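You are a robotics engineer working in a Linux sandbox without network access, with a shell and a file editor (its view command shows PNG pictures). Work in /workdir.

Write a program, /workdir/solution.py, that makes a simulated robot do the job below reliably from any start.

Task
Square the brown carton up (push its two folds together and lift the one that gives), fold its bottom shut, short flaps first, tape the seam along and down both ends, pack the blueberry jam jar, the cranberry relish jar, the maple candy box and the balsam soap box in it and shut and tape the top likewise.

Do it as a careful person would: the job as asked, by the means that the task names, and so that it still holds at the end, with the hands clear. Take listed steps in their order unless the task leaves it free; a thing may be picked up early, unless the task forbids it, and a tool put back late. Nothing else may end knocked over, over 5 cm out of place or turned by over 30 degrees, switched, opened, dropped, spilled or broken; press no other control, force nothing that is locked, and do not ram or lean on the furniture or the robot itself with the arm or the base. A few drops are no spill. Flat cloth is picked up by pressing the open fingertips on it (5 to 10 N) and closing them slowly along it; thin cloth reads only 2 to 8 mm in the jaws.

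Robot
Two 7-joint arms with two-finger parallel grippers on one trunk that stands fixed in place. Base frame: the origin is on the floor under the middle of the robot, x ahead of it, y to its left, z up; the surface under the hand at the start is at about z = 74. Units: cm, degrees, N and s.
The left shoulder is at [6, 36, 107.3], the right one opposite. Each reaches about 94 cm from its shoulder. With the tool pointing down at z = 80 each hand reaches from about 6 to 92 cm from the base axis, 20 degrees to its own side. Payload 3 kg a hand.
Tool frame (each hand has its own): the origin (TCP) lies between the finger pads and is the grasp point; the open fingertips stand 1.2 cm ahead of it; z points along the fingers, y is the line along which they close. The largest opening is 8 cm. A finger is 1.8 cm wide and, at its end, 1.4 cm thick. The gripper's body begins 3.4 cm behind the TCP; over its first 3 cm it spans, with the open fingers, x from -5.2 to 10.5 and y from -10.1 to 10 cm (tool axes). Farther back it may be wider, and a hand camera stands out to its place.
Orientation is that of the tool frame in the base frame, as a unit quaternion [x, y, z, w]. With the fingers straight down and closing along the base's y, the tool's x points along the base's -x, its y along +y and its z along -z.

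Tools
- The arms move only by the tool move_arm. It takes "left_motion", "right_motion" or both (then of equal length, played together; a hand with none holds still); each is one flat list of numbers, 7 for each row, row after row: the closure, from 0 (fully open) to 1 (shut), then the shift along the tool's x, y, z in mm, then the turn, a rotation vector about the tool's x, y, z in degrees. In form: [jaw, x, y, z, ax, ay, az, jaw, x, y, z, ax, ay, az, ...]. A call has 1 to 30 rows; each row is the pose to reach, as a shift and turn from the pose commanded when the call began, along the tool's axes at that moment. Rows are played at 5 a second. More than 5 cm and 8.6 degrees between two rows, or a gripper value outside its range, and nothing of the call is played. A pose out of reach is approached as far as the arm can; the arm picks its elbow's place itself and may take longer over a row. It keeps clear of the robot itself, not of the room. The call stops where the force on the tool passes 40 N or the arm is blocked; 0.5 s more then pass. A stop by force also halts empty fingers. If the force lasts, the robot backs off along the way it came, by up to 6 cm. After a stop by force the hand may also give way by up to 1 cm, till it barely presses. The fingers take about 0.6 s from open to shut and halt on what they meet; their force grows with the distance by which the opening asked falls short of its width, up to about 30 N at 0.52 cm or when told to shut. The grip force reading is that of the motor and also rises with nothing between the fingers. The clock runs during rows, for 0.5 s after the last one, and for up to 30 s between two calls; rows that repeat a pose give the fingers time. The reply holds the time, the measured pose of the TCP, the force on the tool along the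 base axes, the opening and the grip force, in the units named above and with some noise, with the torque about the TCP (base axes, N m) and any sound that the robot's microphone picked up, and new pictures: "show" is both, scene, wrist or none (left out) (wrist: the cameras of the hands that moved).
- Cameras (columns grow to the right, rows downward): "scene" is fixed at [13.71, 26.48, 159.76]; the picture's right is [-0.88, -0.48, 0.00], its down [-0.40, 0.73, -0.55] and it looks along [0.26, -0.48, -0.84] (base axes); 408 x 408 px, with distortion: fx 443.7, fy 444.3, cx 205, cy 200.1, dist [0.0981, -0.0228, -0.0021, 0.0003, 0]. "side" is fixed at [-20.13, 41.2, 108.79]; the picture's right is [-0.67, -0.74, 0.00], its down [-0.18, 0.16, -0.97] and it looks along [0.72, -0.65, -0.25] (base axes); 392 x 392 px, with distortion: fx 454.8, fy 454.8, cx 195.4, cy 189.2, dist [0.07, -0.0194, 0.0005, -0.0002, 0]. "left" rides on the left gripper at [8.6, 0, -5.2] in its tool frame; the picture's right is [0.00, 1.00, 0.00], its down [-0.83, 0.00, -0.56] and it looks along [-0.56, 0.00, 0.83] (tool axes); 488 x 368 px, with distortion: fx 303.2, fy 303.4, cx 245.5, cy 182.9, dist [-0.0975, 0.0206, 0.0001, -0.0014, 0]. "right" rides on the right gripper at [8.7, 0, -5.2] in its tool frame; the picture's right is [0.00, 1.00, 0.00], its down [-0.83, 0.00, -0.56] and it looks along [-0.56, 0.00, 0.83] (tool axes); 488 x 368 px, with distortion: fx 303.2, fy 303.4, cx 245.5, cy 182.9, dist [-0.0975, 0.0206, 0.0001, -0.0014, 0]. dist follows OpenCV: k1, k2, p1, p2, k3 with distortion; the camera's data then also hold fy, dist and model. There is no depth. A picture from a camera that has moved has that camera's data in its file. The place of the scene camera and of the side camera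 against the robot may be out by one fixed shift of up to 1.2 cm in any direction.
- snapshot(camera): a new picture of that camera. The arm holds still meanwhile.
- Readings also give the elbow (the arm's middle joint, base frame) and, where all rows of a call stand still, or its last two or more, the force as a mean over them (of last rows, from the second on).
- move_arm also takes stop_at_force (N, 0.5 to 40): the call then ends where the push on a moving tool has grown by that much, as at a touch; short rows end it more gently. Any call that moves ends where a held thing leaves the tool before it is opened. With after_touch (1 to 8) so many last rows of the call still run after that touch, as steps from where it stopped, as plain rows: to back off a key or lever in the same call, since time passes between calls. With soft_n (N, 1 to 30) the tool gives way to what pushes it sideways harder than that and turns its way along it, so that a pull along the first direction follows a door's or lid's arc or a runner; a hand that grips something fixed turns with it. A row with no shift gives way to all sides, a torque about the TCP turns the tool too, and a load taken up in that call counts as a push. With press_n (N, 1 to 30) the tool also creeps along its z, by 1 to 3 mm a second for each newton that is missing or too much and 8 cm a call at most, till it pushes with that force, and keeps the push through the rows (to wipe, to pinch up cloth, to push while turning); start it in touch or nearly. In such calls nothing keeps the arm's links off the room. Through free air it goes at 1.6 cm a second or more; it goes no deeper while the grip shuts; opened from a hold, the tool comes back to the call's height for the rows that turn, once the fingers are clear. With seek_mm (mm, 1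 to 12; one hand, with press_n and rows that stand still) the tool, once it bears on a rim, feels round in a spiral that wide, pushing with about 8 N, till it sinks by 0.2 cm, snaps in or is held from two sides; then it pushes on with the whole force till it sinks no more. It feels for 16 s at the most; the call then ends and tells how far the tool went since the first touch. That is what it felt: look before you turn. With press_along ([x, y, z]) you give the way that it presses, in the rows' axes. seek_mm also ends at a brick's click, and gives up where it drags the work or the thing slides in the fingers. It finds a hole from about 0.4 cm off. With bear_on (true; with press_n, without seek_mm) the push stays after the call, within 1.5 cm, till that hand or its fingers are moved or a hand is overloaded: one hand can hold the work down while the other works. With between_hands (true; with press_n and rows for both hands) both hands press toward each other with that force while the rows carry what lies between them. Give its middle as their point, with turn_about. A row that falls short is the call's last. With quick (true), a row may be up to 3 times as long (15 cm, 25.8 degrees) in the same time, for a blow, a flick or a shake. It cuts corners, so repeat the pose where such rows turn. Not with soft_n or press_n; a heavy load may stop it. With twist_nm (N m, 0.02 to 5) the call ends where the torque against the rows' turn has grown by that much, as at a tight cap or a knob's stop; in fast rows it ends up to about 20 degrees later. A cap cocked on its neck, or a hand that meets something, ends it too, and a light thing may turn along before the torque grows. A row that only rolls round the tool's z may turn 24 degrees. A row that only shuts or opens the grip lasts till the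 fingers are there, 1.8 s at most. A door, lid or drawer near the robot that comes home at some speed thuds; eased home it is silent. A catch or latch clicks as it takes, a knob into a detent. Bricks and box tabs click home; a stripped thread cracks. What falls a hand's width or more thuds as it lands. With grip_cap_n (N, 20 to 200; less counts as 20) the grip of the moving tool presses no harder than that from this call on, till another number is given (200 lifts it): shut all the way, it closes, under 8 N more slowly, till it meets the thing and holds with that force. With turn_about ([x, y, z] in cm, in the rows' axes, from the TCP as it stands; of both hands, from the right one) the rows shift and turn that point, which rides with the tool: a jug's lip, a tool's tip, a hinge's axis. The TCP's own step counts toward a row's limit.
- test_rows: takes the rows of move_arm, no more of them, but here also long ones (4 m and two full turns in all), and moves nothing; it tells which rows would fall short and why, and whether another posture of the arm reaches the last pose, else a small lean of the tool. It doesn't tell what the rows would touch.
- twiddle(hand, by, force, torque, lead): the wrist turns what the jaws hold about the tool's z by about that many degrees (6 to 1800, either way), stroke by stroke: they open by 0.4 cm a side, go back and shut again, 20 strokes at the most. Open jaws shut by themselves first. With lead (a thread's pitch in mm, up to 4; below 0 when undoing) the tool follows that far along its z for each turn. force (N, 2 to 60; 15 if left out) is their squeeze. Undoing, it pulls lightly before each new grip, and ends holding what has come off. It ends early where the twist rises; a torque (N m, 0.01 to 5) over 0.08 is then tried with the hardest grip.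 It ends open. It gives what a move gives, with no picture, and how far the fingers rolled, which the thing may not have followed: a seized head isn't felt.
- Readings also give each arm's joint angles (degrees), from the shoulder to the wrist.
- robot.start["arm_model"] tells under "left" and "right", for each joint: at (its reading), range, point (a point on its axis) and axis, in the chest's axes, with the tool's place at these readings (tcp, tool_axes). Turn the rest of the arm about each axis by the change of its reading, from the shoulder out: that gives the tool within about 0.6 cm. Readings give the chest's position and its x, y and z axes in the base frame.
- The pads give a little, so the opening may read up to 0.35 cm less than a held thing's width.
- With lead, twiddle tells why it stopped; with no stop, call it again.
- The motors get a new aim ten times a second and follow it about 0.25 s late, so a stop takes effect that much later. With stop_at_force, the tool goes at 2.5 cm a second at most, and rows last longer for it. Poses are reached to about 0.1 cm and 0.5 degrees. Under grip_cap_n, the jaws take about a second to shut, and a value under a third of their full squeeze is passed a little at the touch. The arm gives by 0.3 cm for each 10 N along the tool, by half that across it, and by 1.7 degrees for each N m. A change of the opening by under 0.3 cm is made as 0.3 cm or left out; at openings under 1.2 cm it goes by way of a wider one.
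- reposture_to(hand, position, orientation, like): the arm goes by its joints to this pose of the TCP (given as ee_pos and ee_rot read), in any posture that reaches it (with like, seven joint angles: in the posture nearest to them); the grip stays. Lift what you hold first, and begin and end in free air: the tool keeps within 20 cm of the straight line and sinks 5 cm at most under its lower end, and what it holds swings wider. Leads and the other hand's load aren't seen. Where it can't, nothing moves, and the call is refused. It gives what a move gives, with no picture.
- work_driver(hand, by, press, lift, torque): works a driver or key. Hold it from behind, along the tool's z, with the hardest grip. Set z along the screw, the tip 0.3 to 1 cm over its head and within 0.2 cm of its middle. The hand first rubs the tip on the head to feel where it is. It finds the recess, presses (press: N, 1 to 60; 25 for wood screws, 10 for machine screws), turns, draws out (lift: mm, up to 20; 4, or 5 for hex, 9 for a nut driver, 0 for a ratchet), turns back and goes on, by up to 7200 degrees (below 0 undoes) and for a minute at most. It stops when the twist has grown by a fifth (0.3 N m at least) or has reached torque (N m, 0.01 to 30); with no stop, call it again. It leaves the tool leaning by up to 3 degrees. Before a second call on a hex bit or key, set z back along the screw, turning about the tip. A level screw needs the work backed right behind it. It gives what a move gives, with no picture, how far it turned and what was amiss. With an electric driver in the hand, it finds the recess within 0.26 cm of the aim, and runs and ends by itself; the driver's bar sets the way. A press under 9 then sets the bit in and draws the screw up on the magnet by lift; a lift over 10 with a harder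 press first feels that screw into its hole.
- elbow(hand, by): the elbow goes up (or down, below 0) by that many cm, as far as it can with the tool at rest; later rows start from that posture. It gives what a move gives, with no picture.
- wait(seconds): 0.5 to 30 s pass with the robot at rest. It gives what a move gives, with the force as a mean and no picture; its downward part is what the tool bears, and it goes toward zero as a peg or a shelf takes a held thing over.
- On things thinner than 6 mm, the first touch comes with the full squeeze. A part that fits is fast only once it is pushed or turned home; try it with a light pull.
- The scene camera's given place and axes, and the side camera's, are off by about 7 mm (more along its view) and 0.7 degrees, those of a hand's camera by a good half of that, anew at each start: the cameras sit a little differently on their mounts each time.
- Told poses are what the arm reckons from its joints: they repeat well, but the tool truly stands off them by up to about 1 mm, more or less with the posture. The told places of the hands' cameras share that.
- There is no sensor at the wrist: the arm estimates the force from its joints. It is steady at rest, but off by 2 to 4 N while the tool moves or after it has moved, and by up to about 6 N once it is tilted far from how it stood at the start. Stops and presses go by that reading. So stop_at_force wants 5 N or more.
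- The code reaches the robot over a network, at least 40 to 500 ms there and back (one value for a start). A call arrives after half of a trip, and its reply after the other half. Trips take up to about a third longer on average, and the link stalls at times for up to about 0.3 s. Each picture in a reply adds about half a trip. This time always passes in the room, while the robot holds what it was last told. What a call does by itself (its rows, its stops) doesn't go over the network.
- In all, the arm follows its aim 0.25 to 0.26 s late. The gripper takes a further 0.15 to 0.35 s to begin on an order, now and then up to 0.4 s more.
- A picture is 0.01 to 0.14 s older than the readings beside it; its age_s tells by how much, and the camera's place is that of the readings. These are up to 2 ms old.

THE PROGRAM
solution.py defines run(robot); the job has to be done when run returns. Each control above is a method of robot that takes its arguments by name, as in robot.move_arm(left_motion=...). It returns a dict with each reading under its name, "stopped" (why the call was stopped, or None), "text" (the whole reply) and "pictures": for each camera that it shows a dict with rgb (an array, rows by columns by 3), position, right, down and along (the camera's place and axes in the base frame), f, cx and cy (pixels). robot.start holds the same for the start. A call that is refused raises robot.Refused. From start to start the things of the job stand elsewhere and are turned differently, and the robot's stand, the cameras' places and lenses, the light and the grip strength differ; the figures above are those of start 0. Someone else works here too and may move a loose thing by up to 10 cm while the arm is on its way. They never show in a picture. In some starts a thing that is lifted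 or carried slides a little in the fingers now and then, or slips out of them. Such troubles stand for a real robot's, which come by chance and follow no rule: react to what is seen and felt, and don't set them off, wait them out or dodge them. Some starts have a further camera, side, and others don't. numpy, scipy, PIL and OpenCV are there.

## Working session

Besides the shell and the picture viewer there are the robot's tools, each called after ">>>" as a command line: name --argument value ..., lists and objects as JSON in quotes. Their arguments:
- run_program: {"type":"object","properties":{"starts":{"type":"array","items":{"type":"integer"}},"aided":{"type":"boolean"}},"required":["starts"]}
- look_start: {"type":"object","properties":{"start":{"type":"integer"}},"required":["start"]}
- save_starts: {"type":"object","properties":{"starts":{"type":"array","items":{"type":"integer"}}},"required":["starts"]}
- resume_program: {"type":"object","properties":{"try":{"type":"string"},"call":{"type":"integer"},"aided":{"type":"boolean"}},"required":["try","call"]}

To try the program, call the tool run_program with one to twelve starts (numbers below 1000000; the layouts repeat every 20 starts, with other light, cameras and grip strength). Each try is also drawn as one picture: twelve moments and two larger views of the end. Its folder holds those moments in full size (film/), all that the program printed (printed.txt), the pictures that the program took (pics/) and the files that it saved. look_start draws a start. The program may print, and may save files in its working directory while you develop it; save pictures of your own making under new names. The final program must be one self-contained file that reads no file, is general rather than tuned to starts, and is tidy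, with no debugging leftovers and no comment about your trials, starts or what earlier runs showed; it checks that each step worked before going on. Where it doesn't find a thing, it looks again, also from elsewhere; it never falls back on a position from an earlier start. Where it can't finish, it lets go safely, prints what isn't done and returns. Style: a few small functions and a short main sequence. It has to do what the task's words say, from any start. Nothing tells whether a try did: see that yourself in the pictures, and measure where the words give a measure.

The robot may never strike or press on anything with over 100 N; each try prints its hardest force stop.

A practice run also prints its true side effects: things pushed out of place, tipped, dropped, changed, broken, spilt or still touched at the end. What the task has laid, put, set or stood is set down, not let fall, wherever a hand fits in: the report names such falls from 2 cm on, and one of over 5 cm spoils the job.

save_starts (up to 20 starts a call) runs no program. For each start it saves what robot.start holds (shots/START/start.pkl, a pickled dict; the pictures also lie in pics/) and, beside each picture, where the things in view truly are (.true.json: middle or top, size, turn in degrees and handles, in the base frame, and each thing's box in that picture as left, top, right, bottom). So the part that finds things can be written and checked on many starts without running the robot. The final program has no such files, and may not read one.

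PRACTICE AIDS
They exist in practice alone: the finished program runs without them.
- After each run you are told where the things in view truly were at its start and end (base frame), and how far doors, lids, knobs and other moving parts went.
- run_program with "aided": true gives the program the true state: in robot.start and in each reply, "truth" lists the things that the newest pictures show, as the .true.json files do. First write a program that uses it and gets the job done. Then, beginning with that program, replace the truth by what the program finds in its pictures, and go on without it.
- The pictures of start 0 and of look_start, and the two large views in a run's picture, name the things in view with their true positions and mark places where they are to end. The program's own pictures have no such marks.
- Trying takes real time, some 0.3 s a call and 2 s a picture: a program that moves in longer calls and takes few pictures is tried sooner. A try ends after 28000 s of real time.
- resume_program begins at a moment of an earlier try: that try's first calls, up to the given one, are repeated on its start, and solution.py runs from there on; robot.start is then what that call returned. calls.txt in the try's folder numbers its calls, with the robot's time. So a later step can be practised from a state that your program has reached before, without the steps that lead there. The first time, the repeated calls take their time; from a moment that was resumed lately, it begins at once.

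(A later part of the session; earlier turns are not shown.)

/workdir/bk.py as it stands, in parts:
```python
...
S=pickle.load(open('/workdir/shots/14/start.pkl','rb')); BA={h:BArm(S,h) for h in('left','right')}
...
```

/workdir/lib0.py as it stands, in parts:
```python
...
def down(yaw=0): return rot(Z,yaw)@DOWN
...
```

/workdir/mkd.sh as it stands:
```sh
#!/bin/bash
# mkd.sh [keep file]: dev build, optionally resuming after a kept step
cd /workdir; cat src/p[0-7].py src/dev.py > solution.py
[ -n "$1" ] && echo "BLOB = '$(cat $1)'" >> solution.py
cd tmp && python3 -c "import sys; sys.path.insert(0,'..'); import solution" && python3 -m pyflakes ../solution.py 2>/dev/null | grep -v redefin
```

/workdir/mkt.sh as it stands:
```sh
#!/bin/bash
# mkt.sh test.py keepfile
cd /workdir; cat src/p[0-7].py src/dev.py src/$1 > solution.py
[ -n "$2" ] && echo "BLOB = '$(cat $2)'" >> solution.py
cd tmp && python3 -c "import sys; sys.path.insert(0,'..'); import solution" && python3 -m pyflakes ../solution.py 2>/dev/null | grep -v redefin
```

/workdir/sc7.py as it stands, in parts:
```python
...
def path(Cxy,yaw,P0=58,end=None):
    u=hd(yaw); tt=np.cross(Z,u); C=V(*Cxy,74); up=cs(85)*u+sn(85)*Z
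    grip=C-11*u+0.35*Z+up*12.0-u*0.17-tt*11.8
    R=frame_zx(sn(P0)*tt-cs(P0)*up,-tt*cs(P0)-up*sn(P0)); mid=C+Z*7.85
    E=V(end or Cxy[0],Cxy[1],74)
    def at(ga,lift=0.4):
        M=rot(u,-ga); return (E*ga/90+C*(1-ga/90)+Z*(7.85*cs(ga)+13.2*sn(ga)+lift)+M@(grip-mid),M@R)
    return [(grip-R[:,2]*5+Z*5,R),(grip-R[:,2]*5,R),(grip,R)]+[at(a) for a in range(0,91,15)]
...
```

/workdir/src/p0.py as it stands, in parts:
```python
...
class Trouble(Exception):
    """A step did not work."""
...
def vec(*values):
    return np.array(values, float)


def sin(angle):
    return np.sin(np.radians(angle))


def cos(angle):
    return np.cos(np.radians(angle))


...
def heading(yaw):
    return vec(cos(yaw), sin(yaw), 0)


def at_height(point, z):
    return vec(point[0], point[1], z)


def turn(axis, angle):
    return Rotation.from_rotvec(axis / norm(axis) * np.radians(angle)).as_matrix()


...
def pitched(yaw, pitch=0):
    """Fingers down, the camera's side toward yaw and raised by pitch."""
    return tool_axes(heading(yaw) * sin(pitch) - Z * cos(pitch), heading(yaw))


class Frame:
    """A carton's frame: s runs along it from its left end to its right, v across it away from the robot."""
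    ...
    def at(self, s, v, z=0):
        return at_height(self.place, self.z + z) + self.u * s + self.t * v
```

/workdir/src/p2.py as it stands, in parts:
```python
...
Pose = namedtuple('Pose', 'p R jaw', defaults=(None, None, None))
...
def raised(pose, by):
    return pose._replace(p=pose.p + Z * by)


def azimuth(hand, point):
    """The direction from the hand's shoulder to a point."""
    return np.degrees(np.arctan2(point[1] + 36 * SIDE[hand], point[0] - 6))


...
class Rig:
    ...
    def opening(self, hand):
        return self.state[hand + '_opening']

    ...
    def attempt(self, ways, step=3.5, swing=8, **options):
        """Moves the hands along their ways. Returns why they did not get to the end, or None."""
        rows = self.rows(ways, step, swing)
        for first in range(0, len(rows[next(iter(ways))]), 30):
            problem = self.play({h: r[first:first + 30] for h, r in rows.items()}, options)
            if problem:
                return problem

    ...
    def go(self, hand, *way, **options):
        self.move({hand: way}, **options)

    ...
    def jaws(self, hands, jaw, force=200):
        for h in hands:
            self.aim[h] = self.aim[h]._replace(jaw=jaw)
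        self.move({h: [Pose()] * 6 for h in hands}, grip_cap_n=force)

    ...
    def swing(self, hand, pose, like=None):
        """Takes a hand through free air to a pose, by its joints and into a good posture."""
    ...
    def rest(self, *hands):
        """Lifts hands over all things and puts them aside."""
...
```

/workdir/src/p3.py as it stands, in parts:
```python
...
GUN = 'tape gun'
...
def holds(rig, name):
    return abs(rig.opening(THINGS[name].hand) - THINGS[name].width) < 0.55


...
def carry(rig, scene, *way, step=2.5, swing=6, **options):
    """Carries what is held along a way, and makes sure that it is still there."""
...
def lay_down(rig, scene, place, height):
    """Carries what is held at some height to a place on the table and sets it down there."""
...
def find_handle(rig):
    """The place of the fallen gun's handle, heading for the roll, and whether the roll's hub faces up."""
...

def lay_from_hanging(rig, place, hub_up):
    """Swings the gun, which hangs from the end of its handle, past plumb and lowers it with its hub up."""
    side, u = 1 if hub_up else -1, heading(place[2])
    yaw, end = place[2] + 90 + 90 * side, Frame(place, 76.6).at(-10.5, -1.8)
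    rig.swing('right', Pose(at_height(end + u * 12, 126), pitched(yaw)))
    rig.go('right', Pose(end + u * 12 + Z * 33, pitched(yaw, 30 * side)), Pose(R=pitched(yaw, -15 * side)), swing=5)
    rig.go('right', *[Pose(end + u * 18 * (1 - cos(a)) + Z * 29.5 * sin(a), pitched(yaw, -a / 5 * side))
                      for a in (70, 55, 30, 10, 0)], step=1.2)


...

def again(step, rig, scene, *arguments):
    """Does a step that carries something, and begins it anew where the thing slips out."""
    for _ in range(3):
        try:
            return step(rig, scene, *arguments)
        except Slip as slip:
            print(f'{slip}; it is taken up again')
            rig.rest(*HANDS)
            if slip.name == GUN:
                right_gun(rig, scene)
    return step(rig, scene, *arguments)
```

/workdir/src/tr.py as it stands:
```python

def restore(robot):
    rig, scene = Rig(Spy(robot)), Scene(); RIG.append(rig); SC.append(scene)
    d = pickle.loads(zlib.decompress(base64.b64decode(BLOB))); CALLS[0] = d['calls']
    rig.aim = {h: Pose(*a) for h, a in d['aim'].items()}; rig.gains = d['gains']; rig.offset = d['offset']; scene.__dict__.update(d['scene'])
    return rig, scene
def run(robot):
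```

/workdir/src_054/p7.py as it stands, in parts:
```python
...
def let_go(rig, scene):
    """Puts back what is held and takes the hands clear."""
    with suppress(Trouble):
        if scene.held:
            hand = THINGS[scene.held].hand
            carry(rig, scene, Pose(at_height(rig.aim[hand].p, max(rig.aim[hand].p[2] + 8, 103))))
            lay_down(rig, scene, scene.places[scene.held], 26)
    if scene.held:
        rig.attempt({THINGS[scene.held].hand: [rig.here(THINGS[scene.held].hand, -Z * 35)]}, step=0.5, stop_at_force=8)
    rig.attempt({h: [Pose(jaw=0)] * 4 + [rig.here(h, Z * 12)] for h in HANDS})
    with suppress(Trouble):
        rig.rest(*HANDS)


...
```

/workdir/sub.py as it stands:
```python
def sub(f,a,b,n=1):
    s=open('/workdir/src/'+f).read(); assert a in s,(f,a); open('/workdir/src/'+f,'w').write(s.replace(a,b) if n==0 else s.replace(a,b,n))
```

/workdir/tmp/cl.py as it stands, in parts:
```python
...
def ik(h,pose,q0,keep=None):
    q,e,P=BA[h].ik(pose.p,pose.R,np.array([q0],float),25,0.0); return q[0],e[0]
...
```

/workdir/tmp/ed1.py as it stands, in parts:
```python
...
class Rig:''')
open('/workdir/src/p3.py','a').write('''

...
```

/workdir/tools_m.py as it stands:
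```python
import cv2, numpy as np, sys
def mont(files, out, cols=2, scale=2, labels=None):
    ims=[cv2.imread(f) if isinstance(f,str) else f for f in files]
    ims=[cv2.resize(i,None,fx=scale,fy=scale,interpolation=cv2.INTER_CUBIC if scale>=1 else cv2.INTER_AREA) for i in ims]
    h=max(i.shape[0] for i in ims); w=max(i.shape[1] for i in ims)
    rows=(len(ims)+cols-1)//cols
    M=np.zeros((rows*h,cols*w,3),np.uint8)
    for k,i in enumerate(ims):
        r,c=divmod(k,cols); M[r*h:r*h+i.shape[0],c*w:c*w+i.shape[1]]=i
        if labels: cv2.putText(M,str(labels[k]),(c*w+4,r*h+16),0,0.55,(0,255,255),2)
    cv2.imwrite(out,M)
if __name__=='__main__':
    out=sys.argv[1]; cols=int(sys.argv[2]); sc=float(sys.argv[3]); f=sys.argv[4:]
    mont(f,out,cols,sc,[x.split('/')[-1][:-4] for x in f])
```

>>> resume_program --try "055_start102" --call 242 --aided true

```text
start 102: the program crashed; ended at 536 s after 0 calls; force stops 0; side effects: none; picture: runs/059_start102/film.png
truly, at the start (base frame, cm): brown carton middle [39.1, -18.5, 74.2], turned -86.0 degrees; blueberry jam jar middle [52.7, 1.0, 76.8], turned -85.0 degrees; brown carton inside top [34.1, -18.9, 81.8], turned -86.0 degrees; cranberry relish jar middle [53.7, 10.1, 76.8], turned -114.0 degrees; maple candy box middle [37.0, 1.6, 75.5], turned -63.0 degrees; balsam soap box middle [38.6, 13.9, 75.5], turned 29.0 degrees; brown carton back top flap middle [49.6, -32.7, 75.1], turned to 0.0 degrees (shut 90.0, open 0.0); brown carton back wall middle [40.3, -33.4, 75.1], turned to 178.0 degrees (shut 90.0, open 0.0); brown carton front top flap middle [48.5, -17.7, 74.2], turned to 0.0 degrees (shut 90.0, open 0.0); brown carton left top flap middle [47.8, -14.3, 74.8], turned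 to 0.0 degrees (shut 90.0, open 0.0); brown carton left wall middle [38.8, -15.0, 74.8], turned to 2.0 degrees (shut 90.0, open 0.0); brown carton back bottom flap middle [30.9, -34.1, 75.1], turned to 0.0 degrees (shut 90.0, open 0.0); carton leaflet middle [74.6, -19.8, 87.3], turned -94.0 degrees; brown carton front bottom flap middle [29.7, -19.2, 74.2], turned to 0.0 degrees (shut 90.0, open 0.0); brown carton left bottom flap middle [29.9, -15.7, 74.8], turned to 0.0 degrees (shut 90.0, open 0.0); red tape gun middle [43.6, -54.6, 76.9], turned 22.0 degrees
truly, at the end (base frame, cm): brown carton middle [35.2, -22.9, 87.1], turned -108.0 degrees; blueberry jam jar middle [59.9, 4.1, 76.8], turned -85.0 degrees; brown carton inside top [42.5, -25.2, 92.1], turned -108.0 degrees; cranberry relish jar middle [53.9, 13.1, 76.8], turned -115.0 degrees; maple candy box middle [46.9, 23.9, 75.5], turned -63.0 degrees; balsam soap box middle [38.6, 13.9, 75.5], turned 29.0 degrees; brown carton right bottom flap middle [40.2, -31.9, 92.3], turned to 90.7 degrees (shut 90.0, open 0.0); brown carton right wall middle [39.2, -35.6, 87.1], turned to 92.4 degrees (shut 90.0, open 0.0); red tape gun middle [46.4, -58.6, 76.8], turned -170.0 degrees; brown carton back bottom flap middle [46.4, -25.8, 92.7], turned to 90.4 degrees (shut 90.0, open 0.0); brown carton front bottom flap middle [38.8, -24.0, 92.7], turned to 90.3 degrees (shut 90.0, open 0.0); brown carton back wall middle [50.0, -26.9, 87.1], turned to 87.6 degrees (shut 90.0, open 0.0); brown carton right top flap middle [39.2, -35.6, 78.2], turned to -0.1 degrees (shut 90.0, open 0.0); brown carton left bottom flap middle [45.0, -17.9, 92.1], turned to 93.6 degrees (shut 90.0, open 0.0); brown carton left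 wall middle [46.0, -14.2, 87.1], turned to 92.4 degrees (shut 90.0, open 0.0); brown carton back top flap middle [49.9, -26.9, 77.8], turned to 0.8 degrees (shut 90.0, open 0.0)
truly, parts that move: brown carton back top flap turns from 90 (shut) to 0 (open) degrees: 0 at the start, 0 to 1.3 on the way, 0.8 at the end; brown carton back wall turns from 90 (shut) to 0 (open) degrees: 178 at the start, 87.6 to 178 on the way, 87.6 at the end; brown carton front top flap turns from 90 (shut) to 0 (open) degrees: 0 at the start, 0 to 1.4 on the way, 0.4 at the end; brown carton left top flap turns from 90 (shut) to 0 (open) degrees: 0 at the start, 0 to 0 on the way, 0 at the end; brown carton left wall turns from 90 (shut) to 0 (open) degrees: 2 at the start, 2 to 92.4 on the way, 92.4 at the end; brown carton back bottom flap turns from 90 (shut) to 0 (open) degrees: 0 at the start, 0 to 90.4 on the way, 90.4 at the end; brown carton front bottom flap turns from 90 (shut) to 0 (open) degrees: 0 at the start, 0 to 90.4 on the way, 90.3 at the end; brown carton left bottom flap turns from 90 (shut) to 0 (open) degrees: 0 at the start, 0 to 154 on the way, 93.6 at the end
Traceback (most recent call last):
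  File "solution.py", line 1350
    spy('find_handle', lambda r, rig: log(f'#{CALLS[0]} handle', r, round(float(LAST[0]), 2), truth_of(GUN)))
    ^^^
IndentationError: expected an indented block after function definition on line 1349
```

```bash
cd /workdir; cat runs/059_start102/log.txt | grep -v "~" | cut -c1-260
```

```text
cat: runs/059_start102/log.txt: No such file or directory
```

```bash
cd /workdir; head -6 src/t5.py > src/tr.py; sed -i '7d' src/t6.py; ./mkt.sh t6.py runs/055_start102/keep_31.txt; echo ok
```

```text
ok
```

>>> resume_program --try "055_start102" --call 242 --aided true

```text
start 102: the program ran to its end; ended at 857 s after 142 calls; force stops 5, the hardest at 94 N; side effects: none; picture: runs/060_start102/film.png
truly, at the start (base frame, cm): brown carton middle [39.1, -18.5, 74.2], turned -86.0 degrees; blueberry jam jar middle [52.7, 1.0, 76.8], turned -85.0 degrees; brown carton inside top [34.1, -18.9, 81.8], turned -86.0 degrees; cranberry relish jar middle [53.7, 10.1, 76.8], turned -114.0 degrees; maple candy box middle [37.0, 1.6, 75.5], turned -63.0 degrees; balsam soap box middle [38.6, 13.9, 75.5], turned 29.0 degrees; brown carton back top flap middle [49.6, -32.7, 75.1], turned to 0.0 degrees (shut 90.0, open 0.0); brown carton back wall middle [40.3, -33.4, 75.1], turned to 178.0 degrees (shut 90.0, open 0.0); brown carton front top flap middle [48.5, -17.7, 74.2], turned to 0.0 degrees (shut 90.0, open 0.0); brown carton left top flap middle [47.8, -14.3, 74.8], turned to 0.0 degrees (shut 90.0, open 0.0); brown carton left wall middle [38.8, -15.0, 74.8], turned to 2.0 degrees (shut 90.0, open 0.0); brown carton back bottom flap middle [30.9, -34.1, 75.1], turned to 0.0 degrees (shut 90.0, open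 0.0); carton leaflet middle [74.6, -19.8, 87.3], turned -94.0 degrees; brown carton front bottom flap middle [29.7, -19.2, 74.2], turned to 0.0 degrees (shut 90.0, open 0.0); brown carton left bottom flap middle [29.9, -15.7, 74.8], turned to 0.0 degrees (shut 90.0, open 0.0); red tape gun middle [43.6, -54.6, 76.9], turned 22.0 degrees
truly, at the end (base frame, cm): brown carton middle [31.9, -16.3, 87.1], turned -118.0 degrees; blueberry jam jar middle [59.9, 4.1, 76.8], turned -85.0 degrees; brown carton inside top [38.7, -19.9, 92.1], turned -118.0 degrees; cranberry relish jar middle [53.9, 13.1, 76.8], turned -115.0 degrees; maple candy box middle [46.9, 23.9, 75.5], turned -63.0 degrees; balsam soap box middle [38.6, 13.9, 75.5], turned 29.0 degrees; brown carton right bottom flap middle [35.3, -26.1, 92.3], turned to 90.2 degrees (shut 90.0, open 0.0); brown carton right wall middle [33.7, -29.5, 87.1], turned to 92.4 degrees (shut 90.0, open 0.0); red tape gun middle [51.3, -32.0, 78.9], turned -115.0 degrees; brown carton left wall middle [44.0, -9.7, 87.1], turned to 92.4 degrees (shut 90.0, open 0.0); brown carton back bottom flap middle [42.4, -21.1, 92.7], turned to 90.3 degrees (shut 90.0, open 0.0); brown carton left bottom flap middle [42.4, -13.1, 92.1], turned to 93.5 degrees (shut 90.0, open 0.0); brown carton back wall middle [45.8, -22.9, 87.1], turned to 87.6 degrees (shut 90.0, open 0.0); brown carton front bottom flap middle [35.3, -18.1, 92.7], turned to 90.2 degrees (shut 90.0, open 0.0); brown carton right top flap middle [33.7, -29.5, 78.2], turned to -0.1 degrees (shut 90.0, open 0.0); brown carton left top flap middle [44.0, -9.7, 78.2], turned to 0.0 degrees (shut 90.0, open 0.0)
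truly, parts that move: brown carton back top flap turns from 90 (shut) to 0 (open) degrees: 0 at the start, -0.5 to 0.9 on the way, -0.5 at the end; brown carton back wall turns from 90 (shut) to 0 (open) degrees: 178 at the start, 87.6 to 178 on the way, 87.6 at the end; brown carton front top flap turns from 90 (shut) to 0 (open) degrees: 0 at the start, 0 to 0.5 on the way, 0.5 at the end; brown carton left top flap turns from 90 (shut) to 0 (open) degrees: 0 at the start, 0 to 0 on the way, 0 at the end; brown carton left wall turns from 90 (shut) to 0 (open) degrees: 2 at the start, 2 to 92.4 on the way, 92.4 at the end; brown carton back bottom flap turns from 90 (shut) to 0 (open) degrees: 0 at the start, 0 to 90.4 on the way, 90.3 at the end; brown carton front bottom flap turns from 90 (shut) to 0 (open) degrees: 0 at the start, 0 to 90.3 on the way, 90.2 at the end; brown carton left bottom flap turns from 90 (shut) to 0 (open) degrees: 0 at the start, 0 to 93.6 on the way, 93.5 at the end
```

```bash
cd /workdir; cat runs/060_start102/log.txt | grep -v "~" | cut -c1-260
```

```text
DROP None
#246 handle (array([ 56.12, -58.77, 189.56,   0.  ]), np.False_) 0.98 ([46.5, -58.8, 76.8], -171.0, 174)
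  !252 move_arm in ['right_gun', 'jaws'] heard: thud
#258 handle (array([ 45.43, -44.46, 249.71,   0.  ]), np.True_) 0.87 ([44.2, -52.5, 76.9], -109.0, 0)
#267 laid 2.21 [-1.8  0.4  3.3]
#272 righted [ 48.32 -54.4    8.41   0.  ] ([48.3, -54.5, 76.9], 8.0, 0)
#279 took tape gun [ 48.35 -54.45   8.43] ([48.3, -54.4, 78.6], 8.0, 2) o 2.21
DROP (array([ 50., -45.,   0.]), -7, 11)
#289 handle (array([ 54.28, -65.39,  58.96,   0.  ]), np.True_) 0.88 ([57.7, -56.3, 76.9], 59.0, 0)
#298 laid 2.21 [-2.8  1.9  5. ]
#305 righted [ 52.35 -54.03   8.48   0.  ] ([52.2, -54.0, 76.9], 8.0, 0)
#312 took tape gun [ 52.29 -53.98   8.4 ] ([52.2, -54.1, 78.8], 8.0, 2) o 2.21
DROP (array([ 45., -50.,   0.]), 50, 8)
#326 handle (array([ 54.98, -24.43, 245.57,   0.  ]), np.False_) 0.97 ([51.3, -32.0, 78.9], -115.0, 90)
  !328 move_arm in ['run', 'right_gun'] stopped in row 6 (right hand): the force on the tool passed its limit at 82 N (the readings are from after the stop)
#339 handle (array([ 55.02, -24.26, 245.19,   0.  ]), np.False_) 0.98 ([51.3, -32.0, 78.9], -115.0, 90)
  !341 move_arm in ['run', 'right_gun'] stopped in row 6 (right hand): the force on the tool passed its limit at 67 N (the readings are from after the stop)
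#352 handle (array([ 55.04, -24.28, 245.63,   0.  ]), np.False_) 0.97 ([51.3, -32.0, 78.9], -115.0, 90)
  !354 move_arm in ['run', 'right_gun'] stopped in row 6 (right hand): the force on the tool passed its limit at 83 N (the readings are from after the stop)
#365 handle (array([ 55.02, -24.3 , 245.49,   0.  ]), np.False_) 0.97 ([51.3, -32.0, 78.9], -115.0, 90)
  !367 move_arm in ['run', 'right_gun'] stopped in row 6 (right hand): the force on the tool passed its limit at 94 N (the readings are from after the stop)
#378 handle (array([ 55.03, -24.27, 245.48,   0.  ]), np.False_) 0.97 ([51.3, -32.0, 78.9], -115.0, 90)
  !380 move_arm in ['run', 'right_gun'] stopped in row 6 (right hand): the force on the tool passed its limit at 87 N (the readings are from after the stop)
Traceback (most recent call last):
  File "solution.py", line 1361, in run
    log('DROP', drop); right_gun(rig, scene); scene.inspect(rig, GUN); log(f'#{CALLS[0]} righted', scene.places[GUN], truth_of(GUN))
  File "solution.py", line 662, in right_gun
    raise Trouble(f'the {GUN} does not come to lie on its side plate')
<run_path>.Trouble: the tape gun does not come to lie on its side plate

#383 END t=857 | l [ 46.  22. 110.] F[-1. -2. -2.] o8.0 [21, -23, -1, 138, -1, 65, 20] | r [ 46. -56. 110.] F[-0.  0. -0.] o5.6 [0, -20, -24, 134, -9, 65, -19]
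```

```bash
cd /workdir; grep -l "" runs/0[45]*/log.txt runs/04[4-7]*/printed.txt 2>/dev/null | while read f; do n=$(grep -c "held thing left" $f); t=$(grep -c "took" $f); g=$(grep "took" $f | grep -c gun); echo "$f slips=$n takes=$t gun=$g"; done | grep -v "takes=0"; grep -h -B3 "held thing left" runs/04*/log.txt runs/05[0-4]*/log.txt | cut -c1-170 | head -50
```

```text
runs/048_start44/log.txt slips=0 takes=2 gun=0
runs/048_start46/log.txt slips=0 takes=1 gun=0
runs/048_start49/log.txt slips=0 takes=3 gun=1
runs/048_start51/log.txt slips=1 takes=4 gun=3
runs/049_start51/log.txt slips=1 takes=3 gun=3
runs/050_start64/log.txt slips=0 takes=7 gun=1
runs/050_start66/log.txt slips=0 takes=1 gun=0
runs/050_start69/log.txt slips=0 takes=4 gun=2
runs/050_start71/log.txt slips=1 takes=8 gun=2
runs/051_start73/log.txt slips=0 takes=10 gun=2
runs/051_start84/log.txt slips=0 takes=8 gun=3
runs/051_start86/log.txt slips=0 takes=2 gun=1
runs/051_start89/log.txt slips=0 takes=7 gun=3
runs/054_start100/log.txt slips=0 takes=8 gun=1
runs/054_start101/log.txt slips=0 takes=10 gun=5
runs/054_start102/log.txt slips=0 takes=7 gun=4
runs/054_start103/log.txt slips=0 takes=8 gun=2
runs/054_start105/log.txt slips=1 takes=7 gun=3
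runs/054_start106/log.txt slips=0 takes=1 gun=0
runs/054_start107/log.txt slips=1 takes=4 gun=2
runs/054_start109/log.txt slips=0 takes=8 gun=4
runs/055_start102/log.txt slips=0 takes=1 gun=1
runs/058_start105/log.txt slips=0 takes=1 gun=1
runs/045_start23/printed.txt slips=0 takes=2 gun=0
runs/045_start26/printed.txt slips=0 takes=1 gun=0
runs/045_start29/printed.txt slips=0 takes=3 gun=1
runs/045_start39/printed.txt slips=0 takes=4 gun=0
runs/047_start23/printed.txt slips=0 takes=6 gun=2
#146 long True [ 0.4  1.  21.2]
#148 locate [  44.51  -19.91 -107.5     0.  ] 0.59 babo=90 bawa=88 frbo=90 lebo=93 ribo=91 tilt 90 ([44.2, -20.4, 92.1], -108.0)
#155 took tape gun [ 53.9  -46.21   9.78] ([53.9, -46.3, 78.9], 10.0, 0) o 2.19
  !156 move_arm in ['lay_tape', 'carry'] stopped in row 5 (right hand): the held thing left the tool
--
#146 long True [ 0.  0. 20.]
#148 locate [  44.4   -20.12 -106.86    0.  ] 0.6 babo=90 bawa=88 frbo=90 lebo=94 ribo=91 tilt 90 ([44.1, -20.5, 92.1], -108.0)
#155 took tape gun [ 53.93 -46.05  10.04] ([53.9, -46.0, 78.9], 10.0, 0) o 2.19
  !156 move_arm in ['lay_tape', 'carry'] stopped in row 6 (right hand): the held thing left the tool
--
#221 packed cranberry relish jar ([47.5, -21.4, 77.2], -124.0, 0)
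#225 locate [  44.31  -20.43 -107.5     0.  ] 0.64 babo=90 bato=-86 bawa=88 frbo=90 frto=-86 lebo=91 leto=-84 ribo=90 rito=-84 tilt 90 ([43.9, -20.5, 74.8], -107.0)
#234 took maple candy box [  36.03   18.69 -113.11] ([36.1, 18.7, 77.5], 67.0, 0) o 4.91
  !235 move_arm in ['put_in', 'carry'] stopped in row 4 (left hand): the held thing left the tool
--
#290 locate [  42.31  -24.17 -112.41    0.  ] 0.6 babo=90 bato=90 bawa=89 frbo=90 frto=90 lebo=90 leto=91 ribo=90 rito=91 tilt 90 ([42.5, -24.2, 74.8], -112.0)
#297 took tape gun [ 42.22 -55.15   7.45] ([42.4, -55.4, 78.9], 8.0, 0) o 2.19
    ~298 t=678.0 tape gun rel [-4.5   1.74  0.87] z 103 tilt 0 o 2.19 g 44.9 F [ 0.1 -1.3 -3.2] T [-0.33  0.06  0.22]
  !299 move_arm in ['roll', 'carry'] heard: thud / stopped in row 7 (right hand): the held thing left the tool
--
    ~153 t=345.9 tape gun rel [-4.72  1.07  1.07] z 99 tilt 91 o 2.47 g 24.4 F [-0.8 -3.1 -2.8] T [0.54 0.01 0.83]
  !154 move_arm in ['roll', 'carry'] heard: snap
    ~155 t=351.2 tape gun rel [-4.63  1.6   1.18] z 115 tilt 90 o 2.26 g 24.0 F [ 0.2  0.  -6.2] T [-0.12  0.12  0.47]
  !157 move_arm in ['lay_down', 'carry'] heard: thud / stopped in row 15 (right hand): the held thing left the tool
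```

```bash
cd /workdir; ls runs/060_start102/pics | grep png | tr '\n' ' '; f=$(ls runs/060_start102/pics/*right.png | tail -3 | head -3); python3 tools_m.py tmp/a.png 3 0.8 $f
```

```text
290_right.png 292_right.png 304_right.png 306_right.png 321_right.png 323_right.png 326_right.png 337_right.png 339_right.png 355_right.png 357_right.png 359_right.png 361_right.png 373_right.png 375_right.png 377_right.png 379_right.png 386_right.png 388_right.png 390_right.png 392_right.png 400_right.png 402_right.png 404_right.png 406_right.png 413_right.png 415_right.png 417_right.png 420_right.png 427_right.png 429_right.png 431_right.png 433_right.png 
```

View /workdir/tmp/a.png

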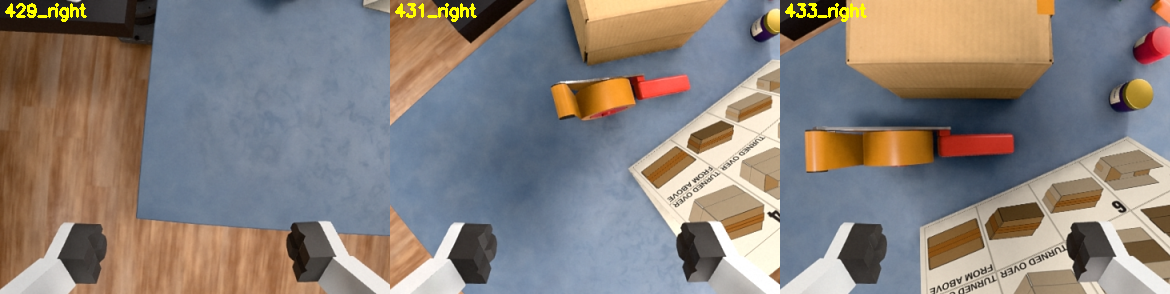

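```bash
cd /workdir; sed -n '243,258p' runs/060_start102/calls.txt | cut -c1-200; grep "~" runs/060_start102/log.txt | head -3 | cut -c1-200; sed -n 1,40p tmp/cl.py
```

```text
243 538.4 s move_arm
244 538.6 s snapshot
245 541.3 s move_arm
246 541.5 s snapshot
247 544.8 s reposture_to
248 546.7 s move_arm
249 551.1 s move_arm
250 553.6 s move_arm
251 558.8 s move_arm
252 561.4 s move_arm
253 562.3 s move_arm
254 566.5 s reposture_to
255 569.2 s move_arm
256 569.5 s snapshot
257 571.9 s move_arm
258 572.2 s snapshot
    ~280 t=632.5 tape gun rel [-4.23  1.79  1.07] z 89 tilt 2 o 2.21 g 22.1 F [ 0.4 -0.3 -4.8] T [0.08 0.07 0.05]
    ~282 t=641.8 tape gun rel [-5.33 -2.89  0.9 ] z 86 tilt 96 o 7.99 g 0.1 F [-2.4 -1.5 -4.7] T [-0.25 -0.01  0.14]
    ~313 t=717.8 tape gun rel [-4.35  1.73  1.09] z 89 tilt 2 o 2.21 g 21.6 F [ 0.9 -1.2 -5.8] T [0.07 0.15 0.06]
import sys; sys.path.insert(0,'/workdir'); import os; os.chdir('/workdir/tmp')
import solution as S
os.chdir('/workdir')
from bk import BA, np
HAND=np.array([[0,-7.5,-6.5,3.2],[0,-2.5,-6.5,3.2],[0,2.5,-6.5,3.2],[0,7.5,-6.5,3.2],[9,0,-6,2.5],[-3.5,0,-5,2],[0,0,-12,4.8],[0,0,-17,4.8],[0,0,-23,4.8]])
def sph(h,q):
    p,R,A,P=BA[h].fk(np.array([q],float)); P=P[0]; out=[];n=[]
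    for a,b,k,rr,nm in((1,2,6,6.5,'up'),(2,3,1,6.5,'elb'),(3,4,6,5.8,'fore')):
        for t in np.arange(1,k+1)/k: out.append([*(P[a]*(1-t)+P[b]*t),rr]); n.append(f'{nm}{t:.1f}')
    for i,x in enumerate(HAND): out.append([*(p[0]+R[0]@x[:3]),x[3]]); n.append(f'h{i}')
    return np.array(out),n
def gap(ql,qr):
    a,na=sph('left',ql); b,nb=sph('right',qr); d=np.linalg.norm(a[:,None,:3]-b[None,:,:3],axis=-1)-a[:,3,None]-b[None,:,3]
    i,j=np.unravel_index(d.argmin(),d.shape); return round(d.min(),1),na[i],nb[j]
def leaf(qr,c,yaw):
    b,nb=sph('right',qr); u=S.heading(yaw); t=S.heading(yaw+90)
    G=np.array([S.vec(*c,74)+u*s+t*(-9.65+19.3*k)+S.Z*26.5*k for s in np.arange(-21,21.1,1) for k in np.linspace(0,1,34)])
    d=np.linalg.norm(b[:,None,:3]-G,axis=-1).min(1)-b[:,3]; return round(d.min(),1),nb[d.argmin()]
def ik(h,pose,q0,keep=None):
    q,e,P=BA[h].ik(pose.p,pose.R,np.array([q0],float),25,0.0); return q[0],e[0]
if __name__=='__main__':
    print('69',gap([12,26,45,120,-123,22,117],[25,69,20,33,42,131,89]))
    print('101',gap([39,44,24,96,-118,21,112],[16,67,10,42,41,130,74]))
    print(BA['right'].fk(np.array([[16,67,10,42,41,130,74.]]))[3][0].round(1))
    def test(x,y,yaw,z=85.25,hold=(6,-0.3,-25),dz=-5.1,lf=((74,-33.3),-82)):
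        box=S.Frame(S.vec(x,y,yaw,0),z)
        ql,el=ik('left',S.hold_pose(box,0,*hold),[35,44,28,98,-120,22,113]); qr,er=ik('right',S.gun_pose(box,-15,dz,115),[24,50,-4,62,43,129,66])
        return gap(ql,qr),leaf(qr,*lf),leaf(qr,(72.4,-17.2),-97),qr.round(),ql.round(),round(el+er,1)
    for a in ((46.9,-24.5,-111),(42.8,-24.3,-115),(42.5,-24.3,-112),(44,-24.3,-112),(42,-24.3,-108),(41.5,-24.3,-110),(42,-28,-110),(48,-24,-102),(48,-30,-102),(48,-34,-95),(48,-34,-105),(48,-38,-100)): print(a,*test(*a))
    print('bottom'); 
    for a in ((42.7,-14,-105),(42.5,-25,-107),(44,-25,-107),(48,-30,-100)): print(a,*test(*a,z=92.65))
```

```bash
cd /workdir; sed -n 1,60p bk.py; ./mkd.sh; cat > tmp/k2.py <<'E'
from cl import *
for yaw in (-20,0,8,20,40):
  for p in ((47.5,-58,126),(47.5,-58,112),(55,-50,126),(36,-58,77)):
    best=None
    out=[]
    for q0 in ([-20,-15,-10,115,0,65,-190],[-20,-15,-10,115,0,65,110],[-55,10,35,115,0,70,110],[20,10,-45,115,0,70,-190]):
        q,e=ik('right',S.Pose(S.vec(*p),S.pitched(yaw)),q0); out.append((q.round().astype(int).tolist(),round(float(e),1)))
    print(yaw,p,[o for o in out if o[1]<0.5][:2])
E
cd tmp; python3 k2.py
```

```text
import numpy as np,pickle
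from scipy.spatial.transform import Rotation as Rot
exec(open('/workdir/lib0.py').read().split('class Rig')[0])
sn=lambda d:np.sin(np.radians(d)); cs=lambda d:np.cos(np.radians(d))
def hd(yaw): return V(cs(yaw),sn(yaw),0)
class BArm:
    def __init__(s,start,h):
        m=start['arm_model'][h]; c=np.array(start['chest position']); s.h=h
        s.at=np.array(m['at']); s.ax=np.array([unit(a) for a in m['axis']]); s.pt=np.array(m['point'])+c
        s.lo,s.hi=np.array(m['range']).T; s.tcp=np.array(m['tcp'])+c; s.T=np.array(m['tool_axes']).T
        s.K=[np.cross(np.eye(3),a) for a in s.ax]
    def fk(s,q):
        n=len(q); R=np.tile(np.eye(3),(n,1,1)); p=np.zeros((n,3)); A=np.zeros((n,7,3)); P=A.copy(); d=np.radians(q-s.at)[:,:,None,None]
        for i,K in enumerate(s.K):
            A[:,i]=R@s.ax[i]; P[:,i]=R@s.pt[i]+p
            R=R@(np.eye(3)+np.sin(d[:,i])*K+(1-np.cos(d[:,i]))*(K@K)); p=P[:,i]-R@s.pt[i]
        return R@s.tcp+p,R@s.T,A,P
    def ik(s,p,R,q,n=40,mid=0.3):
        for it in range(n+1):
            p0,R0,A,P=s.fk(q)
            e=np.c_[p-p0,20*Rot.from_matrix(R@R0.transpose(0,2,1)).as_rotvec()]
            if it==n: break
            Jt=np.concatenate([np.cross(A,p0[:,None]-P),20*A],2); J=Jt.transpose(0,2,1); Ji=Jt@np.linalg.inv(J@Jt+0.3*np.eye(6))
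            dq=(Ji@e[:,:,None])[:,:,0]
            if it<n-3:
                g=-mid*3*((2*q-s.lo-s.hi)/(s.hi-s.lo))**7; dq+=g-(Ji@(J@g[:,:,None]))[:,:,0]
            dq*=np.minimum(1,0.4/np.maximum(np.abs(dq).max(1,keepdims=True),1e-9))
            q=np.clip(q+np.degrees(dq),s.lo,s.hi)
        return q,np.linalg.norm(e,axis=1),P
    def paths(s,path,n=60,k0=0,q0=None):
        """returns Q (m,len,7), P (m,len,7,3), margin for postures that follow the path"""
        q=s.lo+(0.1+0.8*np.random.default_rng(0).random((n,7)))*(s.hi-s.lo); q[:,0]*=0.6
        if q0 is not None: q=np.array([q0],float)
        q,e,P=s.ik(*path[k0][:2],q,30); q=q[e<0.2]
        if not len(q): return None
        Q=np.zeros((len(q),len(path),7)); PP=np.zeros((len(q),len(path),7,3)); ok=np.ones(len(q),bool)
        for idx in(range(k0,len(path)),range(k0,-1,-1)):
            x=q
            for i in idx:
                x0=x; x,e,P=s.ik(*path[i][:2],x,6,0.1); ok&=(e<0.3)&(np.abs(x-x0).max(1)<45); Q[:,i]=x; PP[:,i]=P
        if not ok.any(): return None
        Q=Q[ok]; return Q,PP[ok],np.minimum(Q-s.lo,s.hi-Q).min((1,2))
S=pickle.load(open('/workdir/shots/14/start.pkl','rb')); BA={h:BArm(S,h) for h in('left','right')}
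def best(h,path,k0=0,zel=98,n=60):
    r=BA[h].paths(path,n,k0)
    if r is None: return -1,None,None
    Q,P,m=r; sg=1 if h=='left' else -1
    ok=(P[:,:,3,2].min(1)>zel)&((sg*P[:,:,3,1]).min(1)>14)&(P[:,:,4,2].min(1)>84)
    if not ok.any(): return -2,None,None
    i=np.argmax(np.where(ok,m,-9)); return m[i],Q[i],P[i]
def gunpath(c,dy,ztop,flip,beta,gx=-4):
    d=hd(dy); out=[]
    for s_,z,ph in [(-12.6,-5,90),(-12.6,-2,90),(-12.6,1.2,85),(-8,1.2,75),(-4,1.2,65),(0,1.2,55),(4,1.2,45),(8,1.2,37),(12.6,1.2,30),(12.6,-2,30),(12.6,-5,30),(12.6,-5,45),(12.6,-5,60)]:
        xg=-(cs(ph)*d+sn(ph)*Z); yg=cs(ph)*Z-sn(ph)*d; zg=np.cross(xg,yg)
        p=V(*c,ztop)+d*s_+Z*z-(14.15-gx)*xg+3.35*yg
        out.append((p,frame(-zg*cs(beta)+xg*sn(beta),yg*flip)))
    return out
-20 (47.5, -58, 126) [([-19, -16, -7, 108, -2, 88, -186], 0.0), ([26, -23, -43, 107, -15, 90, -174], 0.0)]
-20 (47.5, -58, 112) [([-20, -16, -8, 128, -2, 67, -186], 0.0), ([22, -22, -45, 128, -17, 69, -174], 0.0)]
-20 (55, -50, 126) [([-15, -9, -1, 100, 0, 88, -176], 0.0), ([31, -12, -42, 100, -8, 89, -170], 0.0)]
-20 (36, -58, 77) [([-27, 17, -6, 158, 17, 5, -209], 0.0), ([-26, 17, -6, 158, 17, 5, -209], 0.0)]
0 (47.5, -58, 126) [([-17, -16, -9, 108, -3, 88, -206], 0.0), ([27, -23, -44, 107, -16, 90, -194], 0.0)]
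0 (47.5, -58, 112) [([-17, -16, -10, 128, -3, 67, -206], 0.0), ([23, -23, -45, 128, -17, 70, -194], 0.0)]
0 (55, -50, 126) [([-13, -9, -3, 100, 0, 88, -196], 0.0), ([32, -12, -42, 100, -8, 89, -190], 0.0)]
0 (36, -58, 77) [([-42, 17, 3, 158, -10, 5, -209], 0.0), ([-16, 18, -13, 157, 33, 7, 119], 0.0)]
8 (47.5, -58, 126) [([27, -24, -44, 107, -16, 90, -202], 0.0)]
8 (47.5, -58, 112) [([23, -23, -45, 128, -17, 70, -202], 0.0)]
8 (55, -50, 126) [([-12, -9, -4, 100, -1, 88, -203], 0.0), ([32, -12, -42, 100, -8, 89, -198], 0.0)]
8 (36, -58, 77) [([-48, 17, 7, 158, -21, 6, -209], 0.0), ([-23, 17, -8, 158, 23, 6, 119], 0.0)]
20 (47.5, -58, 126) [([38, -28, -50, 107, -21, 92, -209], 0.2)]
20 (47.5, -58, 112) [([33, -27, -53, 127, -23, 72, -209], 0.2)]
20 (55, -50, 126) [([33, -12, -43, 100, -8, 89, -209], 0.1)]
20 (36, -58, 77) [([-59, 18, 15, 156, -36, 8, -209], 0.1), ([-27, 17, -5, 158, 16, 5, 112], 0.0)]
40 (47.5, -58, 126) [([-19, -16, -7, 108, -2, 88, 114], 0.0), ([-64, -18, 30, 108, 9, 89, 104], 0.0)]
40 (47.5, -58, 112) [([-20, -16, -8, 128, -2, 67, 114], 0.0), ([-62, -18, 31, 128, 10, 68, 104], 0.0)]
40 (55, -50, 126) [([-58, -11, 38, 100, 7, 88, 119], 0.0)]
40 (36, -58, 77) [([-24, 17, -7, 158, 21, 6, 88], 0.0), ([-48, 17, 7, 158, -21, 6, 119], 0.0)]
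```

```bash
cd /workdir; python3 - <<'E'
s=open('src/p3.py').read()
a=s.index('def lay_from_hanging'); b=s.index('def again(')
s=s[:a]+'''def lay_from_hanging(rig, place):
    """Swings the gun, which hangs by its handle with its hub away from the camera, past plumb and lays it down."""
    u, yaw, end = heading(place[2]), place[2] + 180, Frame(place, 76.6).at(-13, -1.8)
    rig.swing('right', Pose(at_height(end + u * 12, 126), pitched(yaw)))
    rig.go('right', Pose(end + u * 12 + Z * 33, pitched(yaw, 30)), Pose(R=pitched(yaw, -15)), swing=5)
    rig.go('right', *[Pose(end + u * 18 * (1 - cos(a)) + Z * 29.5 * sin(a), pitched(yaw, -a / 5))
                      for a in (70, 55, 30, 10, 0)], step=1.2)


def turn_gun(rig, scene, skew):
    """Takes the fallen gun by the end of its handle. Tips it over if it stands on edge, or else lays it down anew."""
    place, hub_up = find_handle(rig)
    u = heading(place[2])
    grasp = Pose(at_height(place, 76.4) - u * 3.8, pitched(place[2] + 180 * hub_up + skew, 10), 0.3)
    rig.swing('right', raised(grasp, 30))
    rig.go('right', grasp, step=1, stop_at_force=14)
    rig.jaws(['right'], 1, 20)
    if 2.8 < rig.opening('right') < 3.8:
        roll = 50 * np.sign(sin(azimuth('right', place) - place[2] + 180))
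        rig.go('right', Pose(grasp.p + Z * 4.5, turn(u, roll) @ grasp.R), step=1, swing=5)
    elif holds(rig, GUN):
        rig.attempt({'right': [Pose(grasp.p + u * out + Z * up) for out, up in ((2, 16), (7, 27), (10, 50))]}, step=2.5)
        if holds(rig, GUN):
            lay_from_hanging(rig, scene.places[GUN])
    return holds(rig, GUN)


def right_gun(rig, scene):
    """Lays the fallen gun, hub up, where it was taken from."""
    for skew in (0, 0, 12, -12, 0):
        try:
            laid = turn_gun(rig, scene, skew)
        except Trouble as why:
            laid = print('the tape gun is not laid right yet:', why)
            if holds(rig, GUN):
                rig.attempt({'right': [Pose(at_height(rig.aim['right'].p, 77))]}, step=1, stop_at_force=9)
        rig.jaws(['right'], 0.3)
        rig.rest('right')
        if laid:
            return
    raise Trouble(f'the {GUN} cannot be taken up again')


'''+s[b:]
open('src/p3.py','w').write(s)
E
python3 - <<'E'
import sys; sys.path.insert(0,'/workdir')
from sub import sub
sub('p3.py',"""        try:
            laid = turn_gun(rig, scene, skew)
        except Trouble as why:
            laid = print('the tape gun is not laid right yet:', why)
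            if holds(rig, GUN):
                rig.attempt({'right': [Pose(at_height(rig.aim['right'].p, 77))]}, step=1, stop_at_force=9)
""","""        laid = False
        with suppress(Trouble):
            laid = turn_gun(rig, scene, skew)
        if holds(rig, GUN) and not laid:
            rig.attempt({'right': [Pose(at_height(rig.aim['right'].p, 77))]}, step=1, stop_at_force=9)
""")
sub('p7.py',"""            carry(rig, scene, Pose(at_height(rig.aim[hand].p, max(rig.aim[hand].p[2] + 8, 103))))
            lay_down(rig, scene, scene.places[scene.held], 26)""","""            carry(rig, scene, Pose(at_height(rig.aim[hand].p, max(rig.aim[hand].p[2] + 8, 103))), step=1, stop_at_force=20)
            lay_down(rig, scene, scene.places[scene.held], 26)""")
E
./mkd.sh
```

```text
(no output)
```

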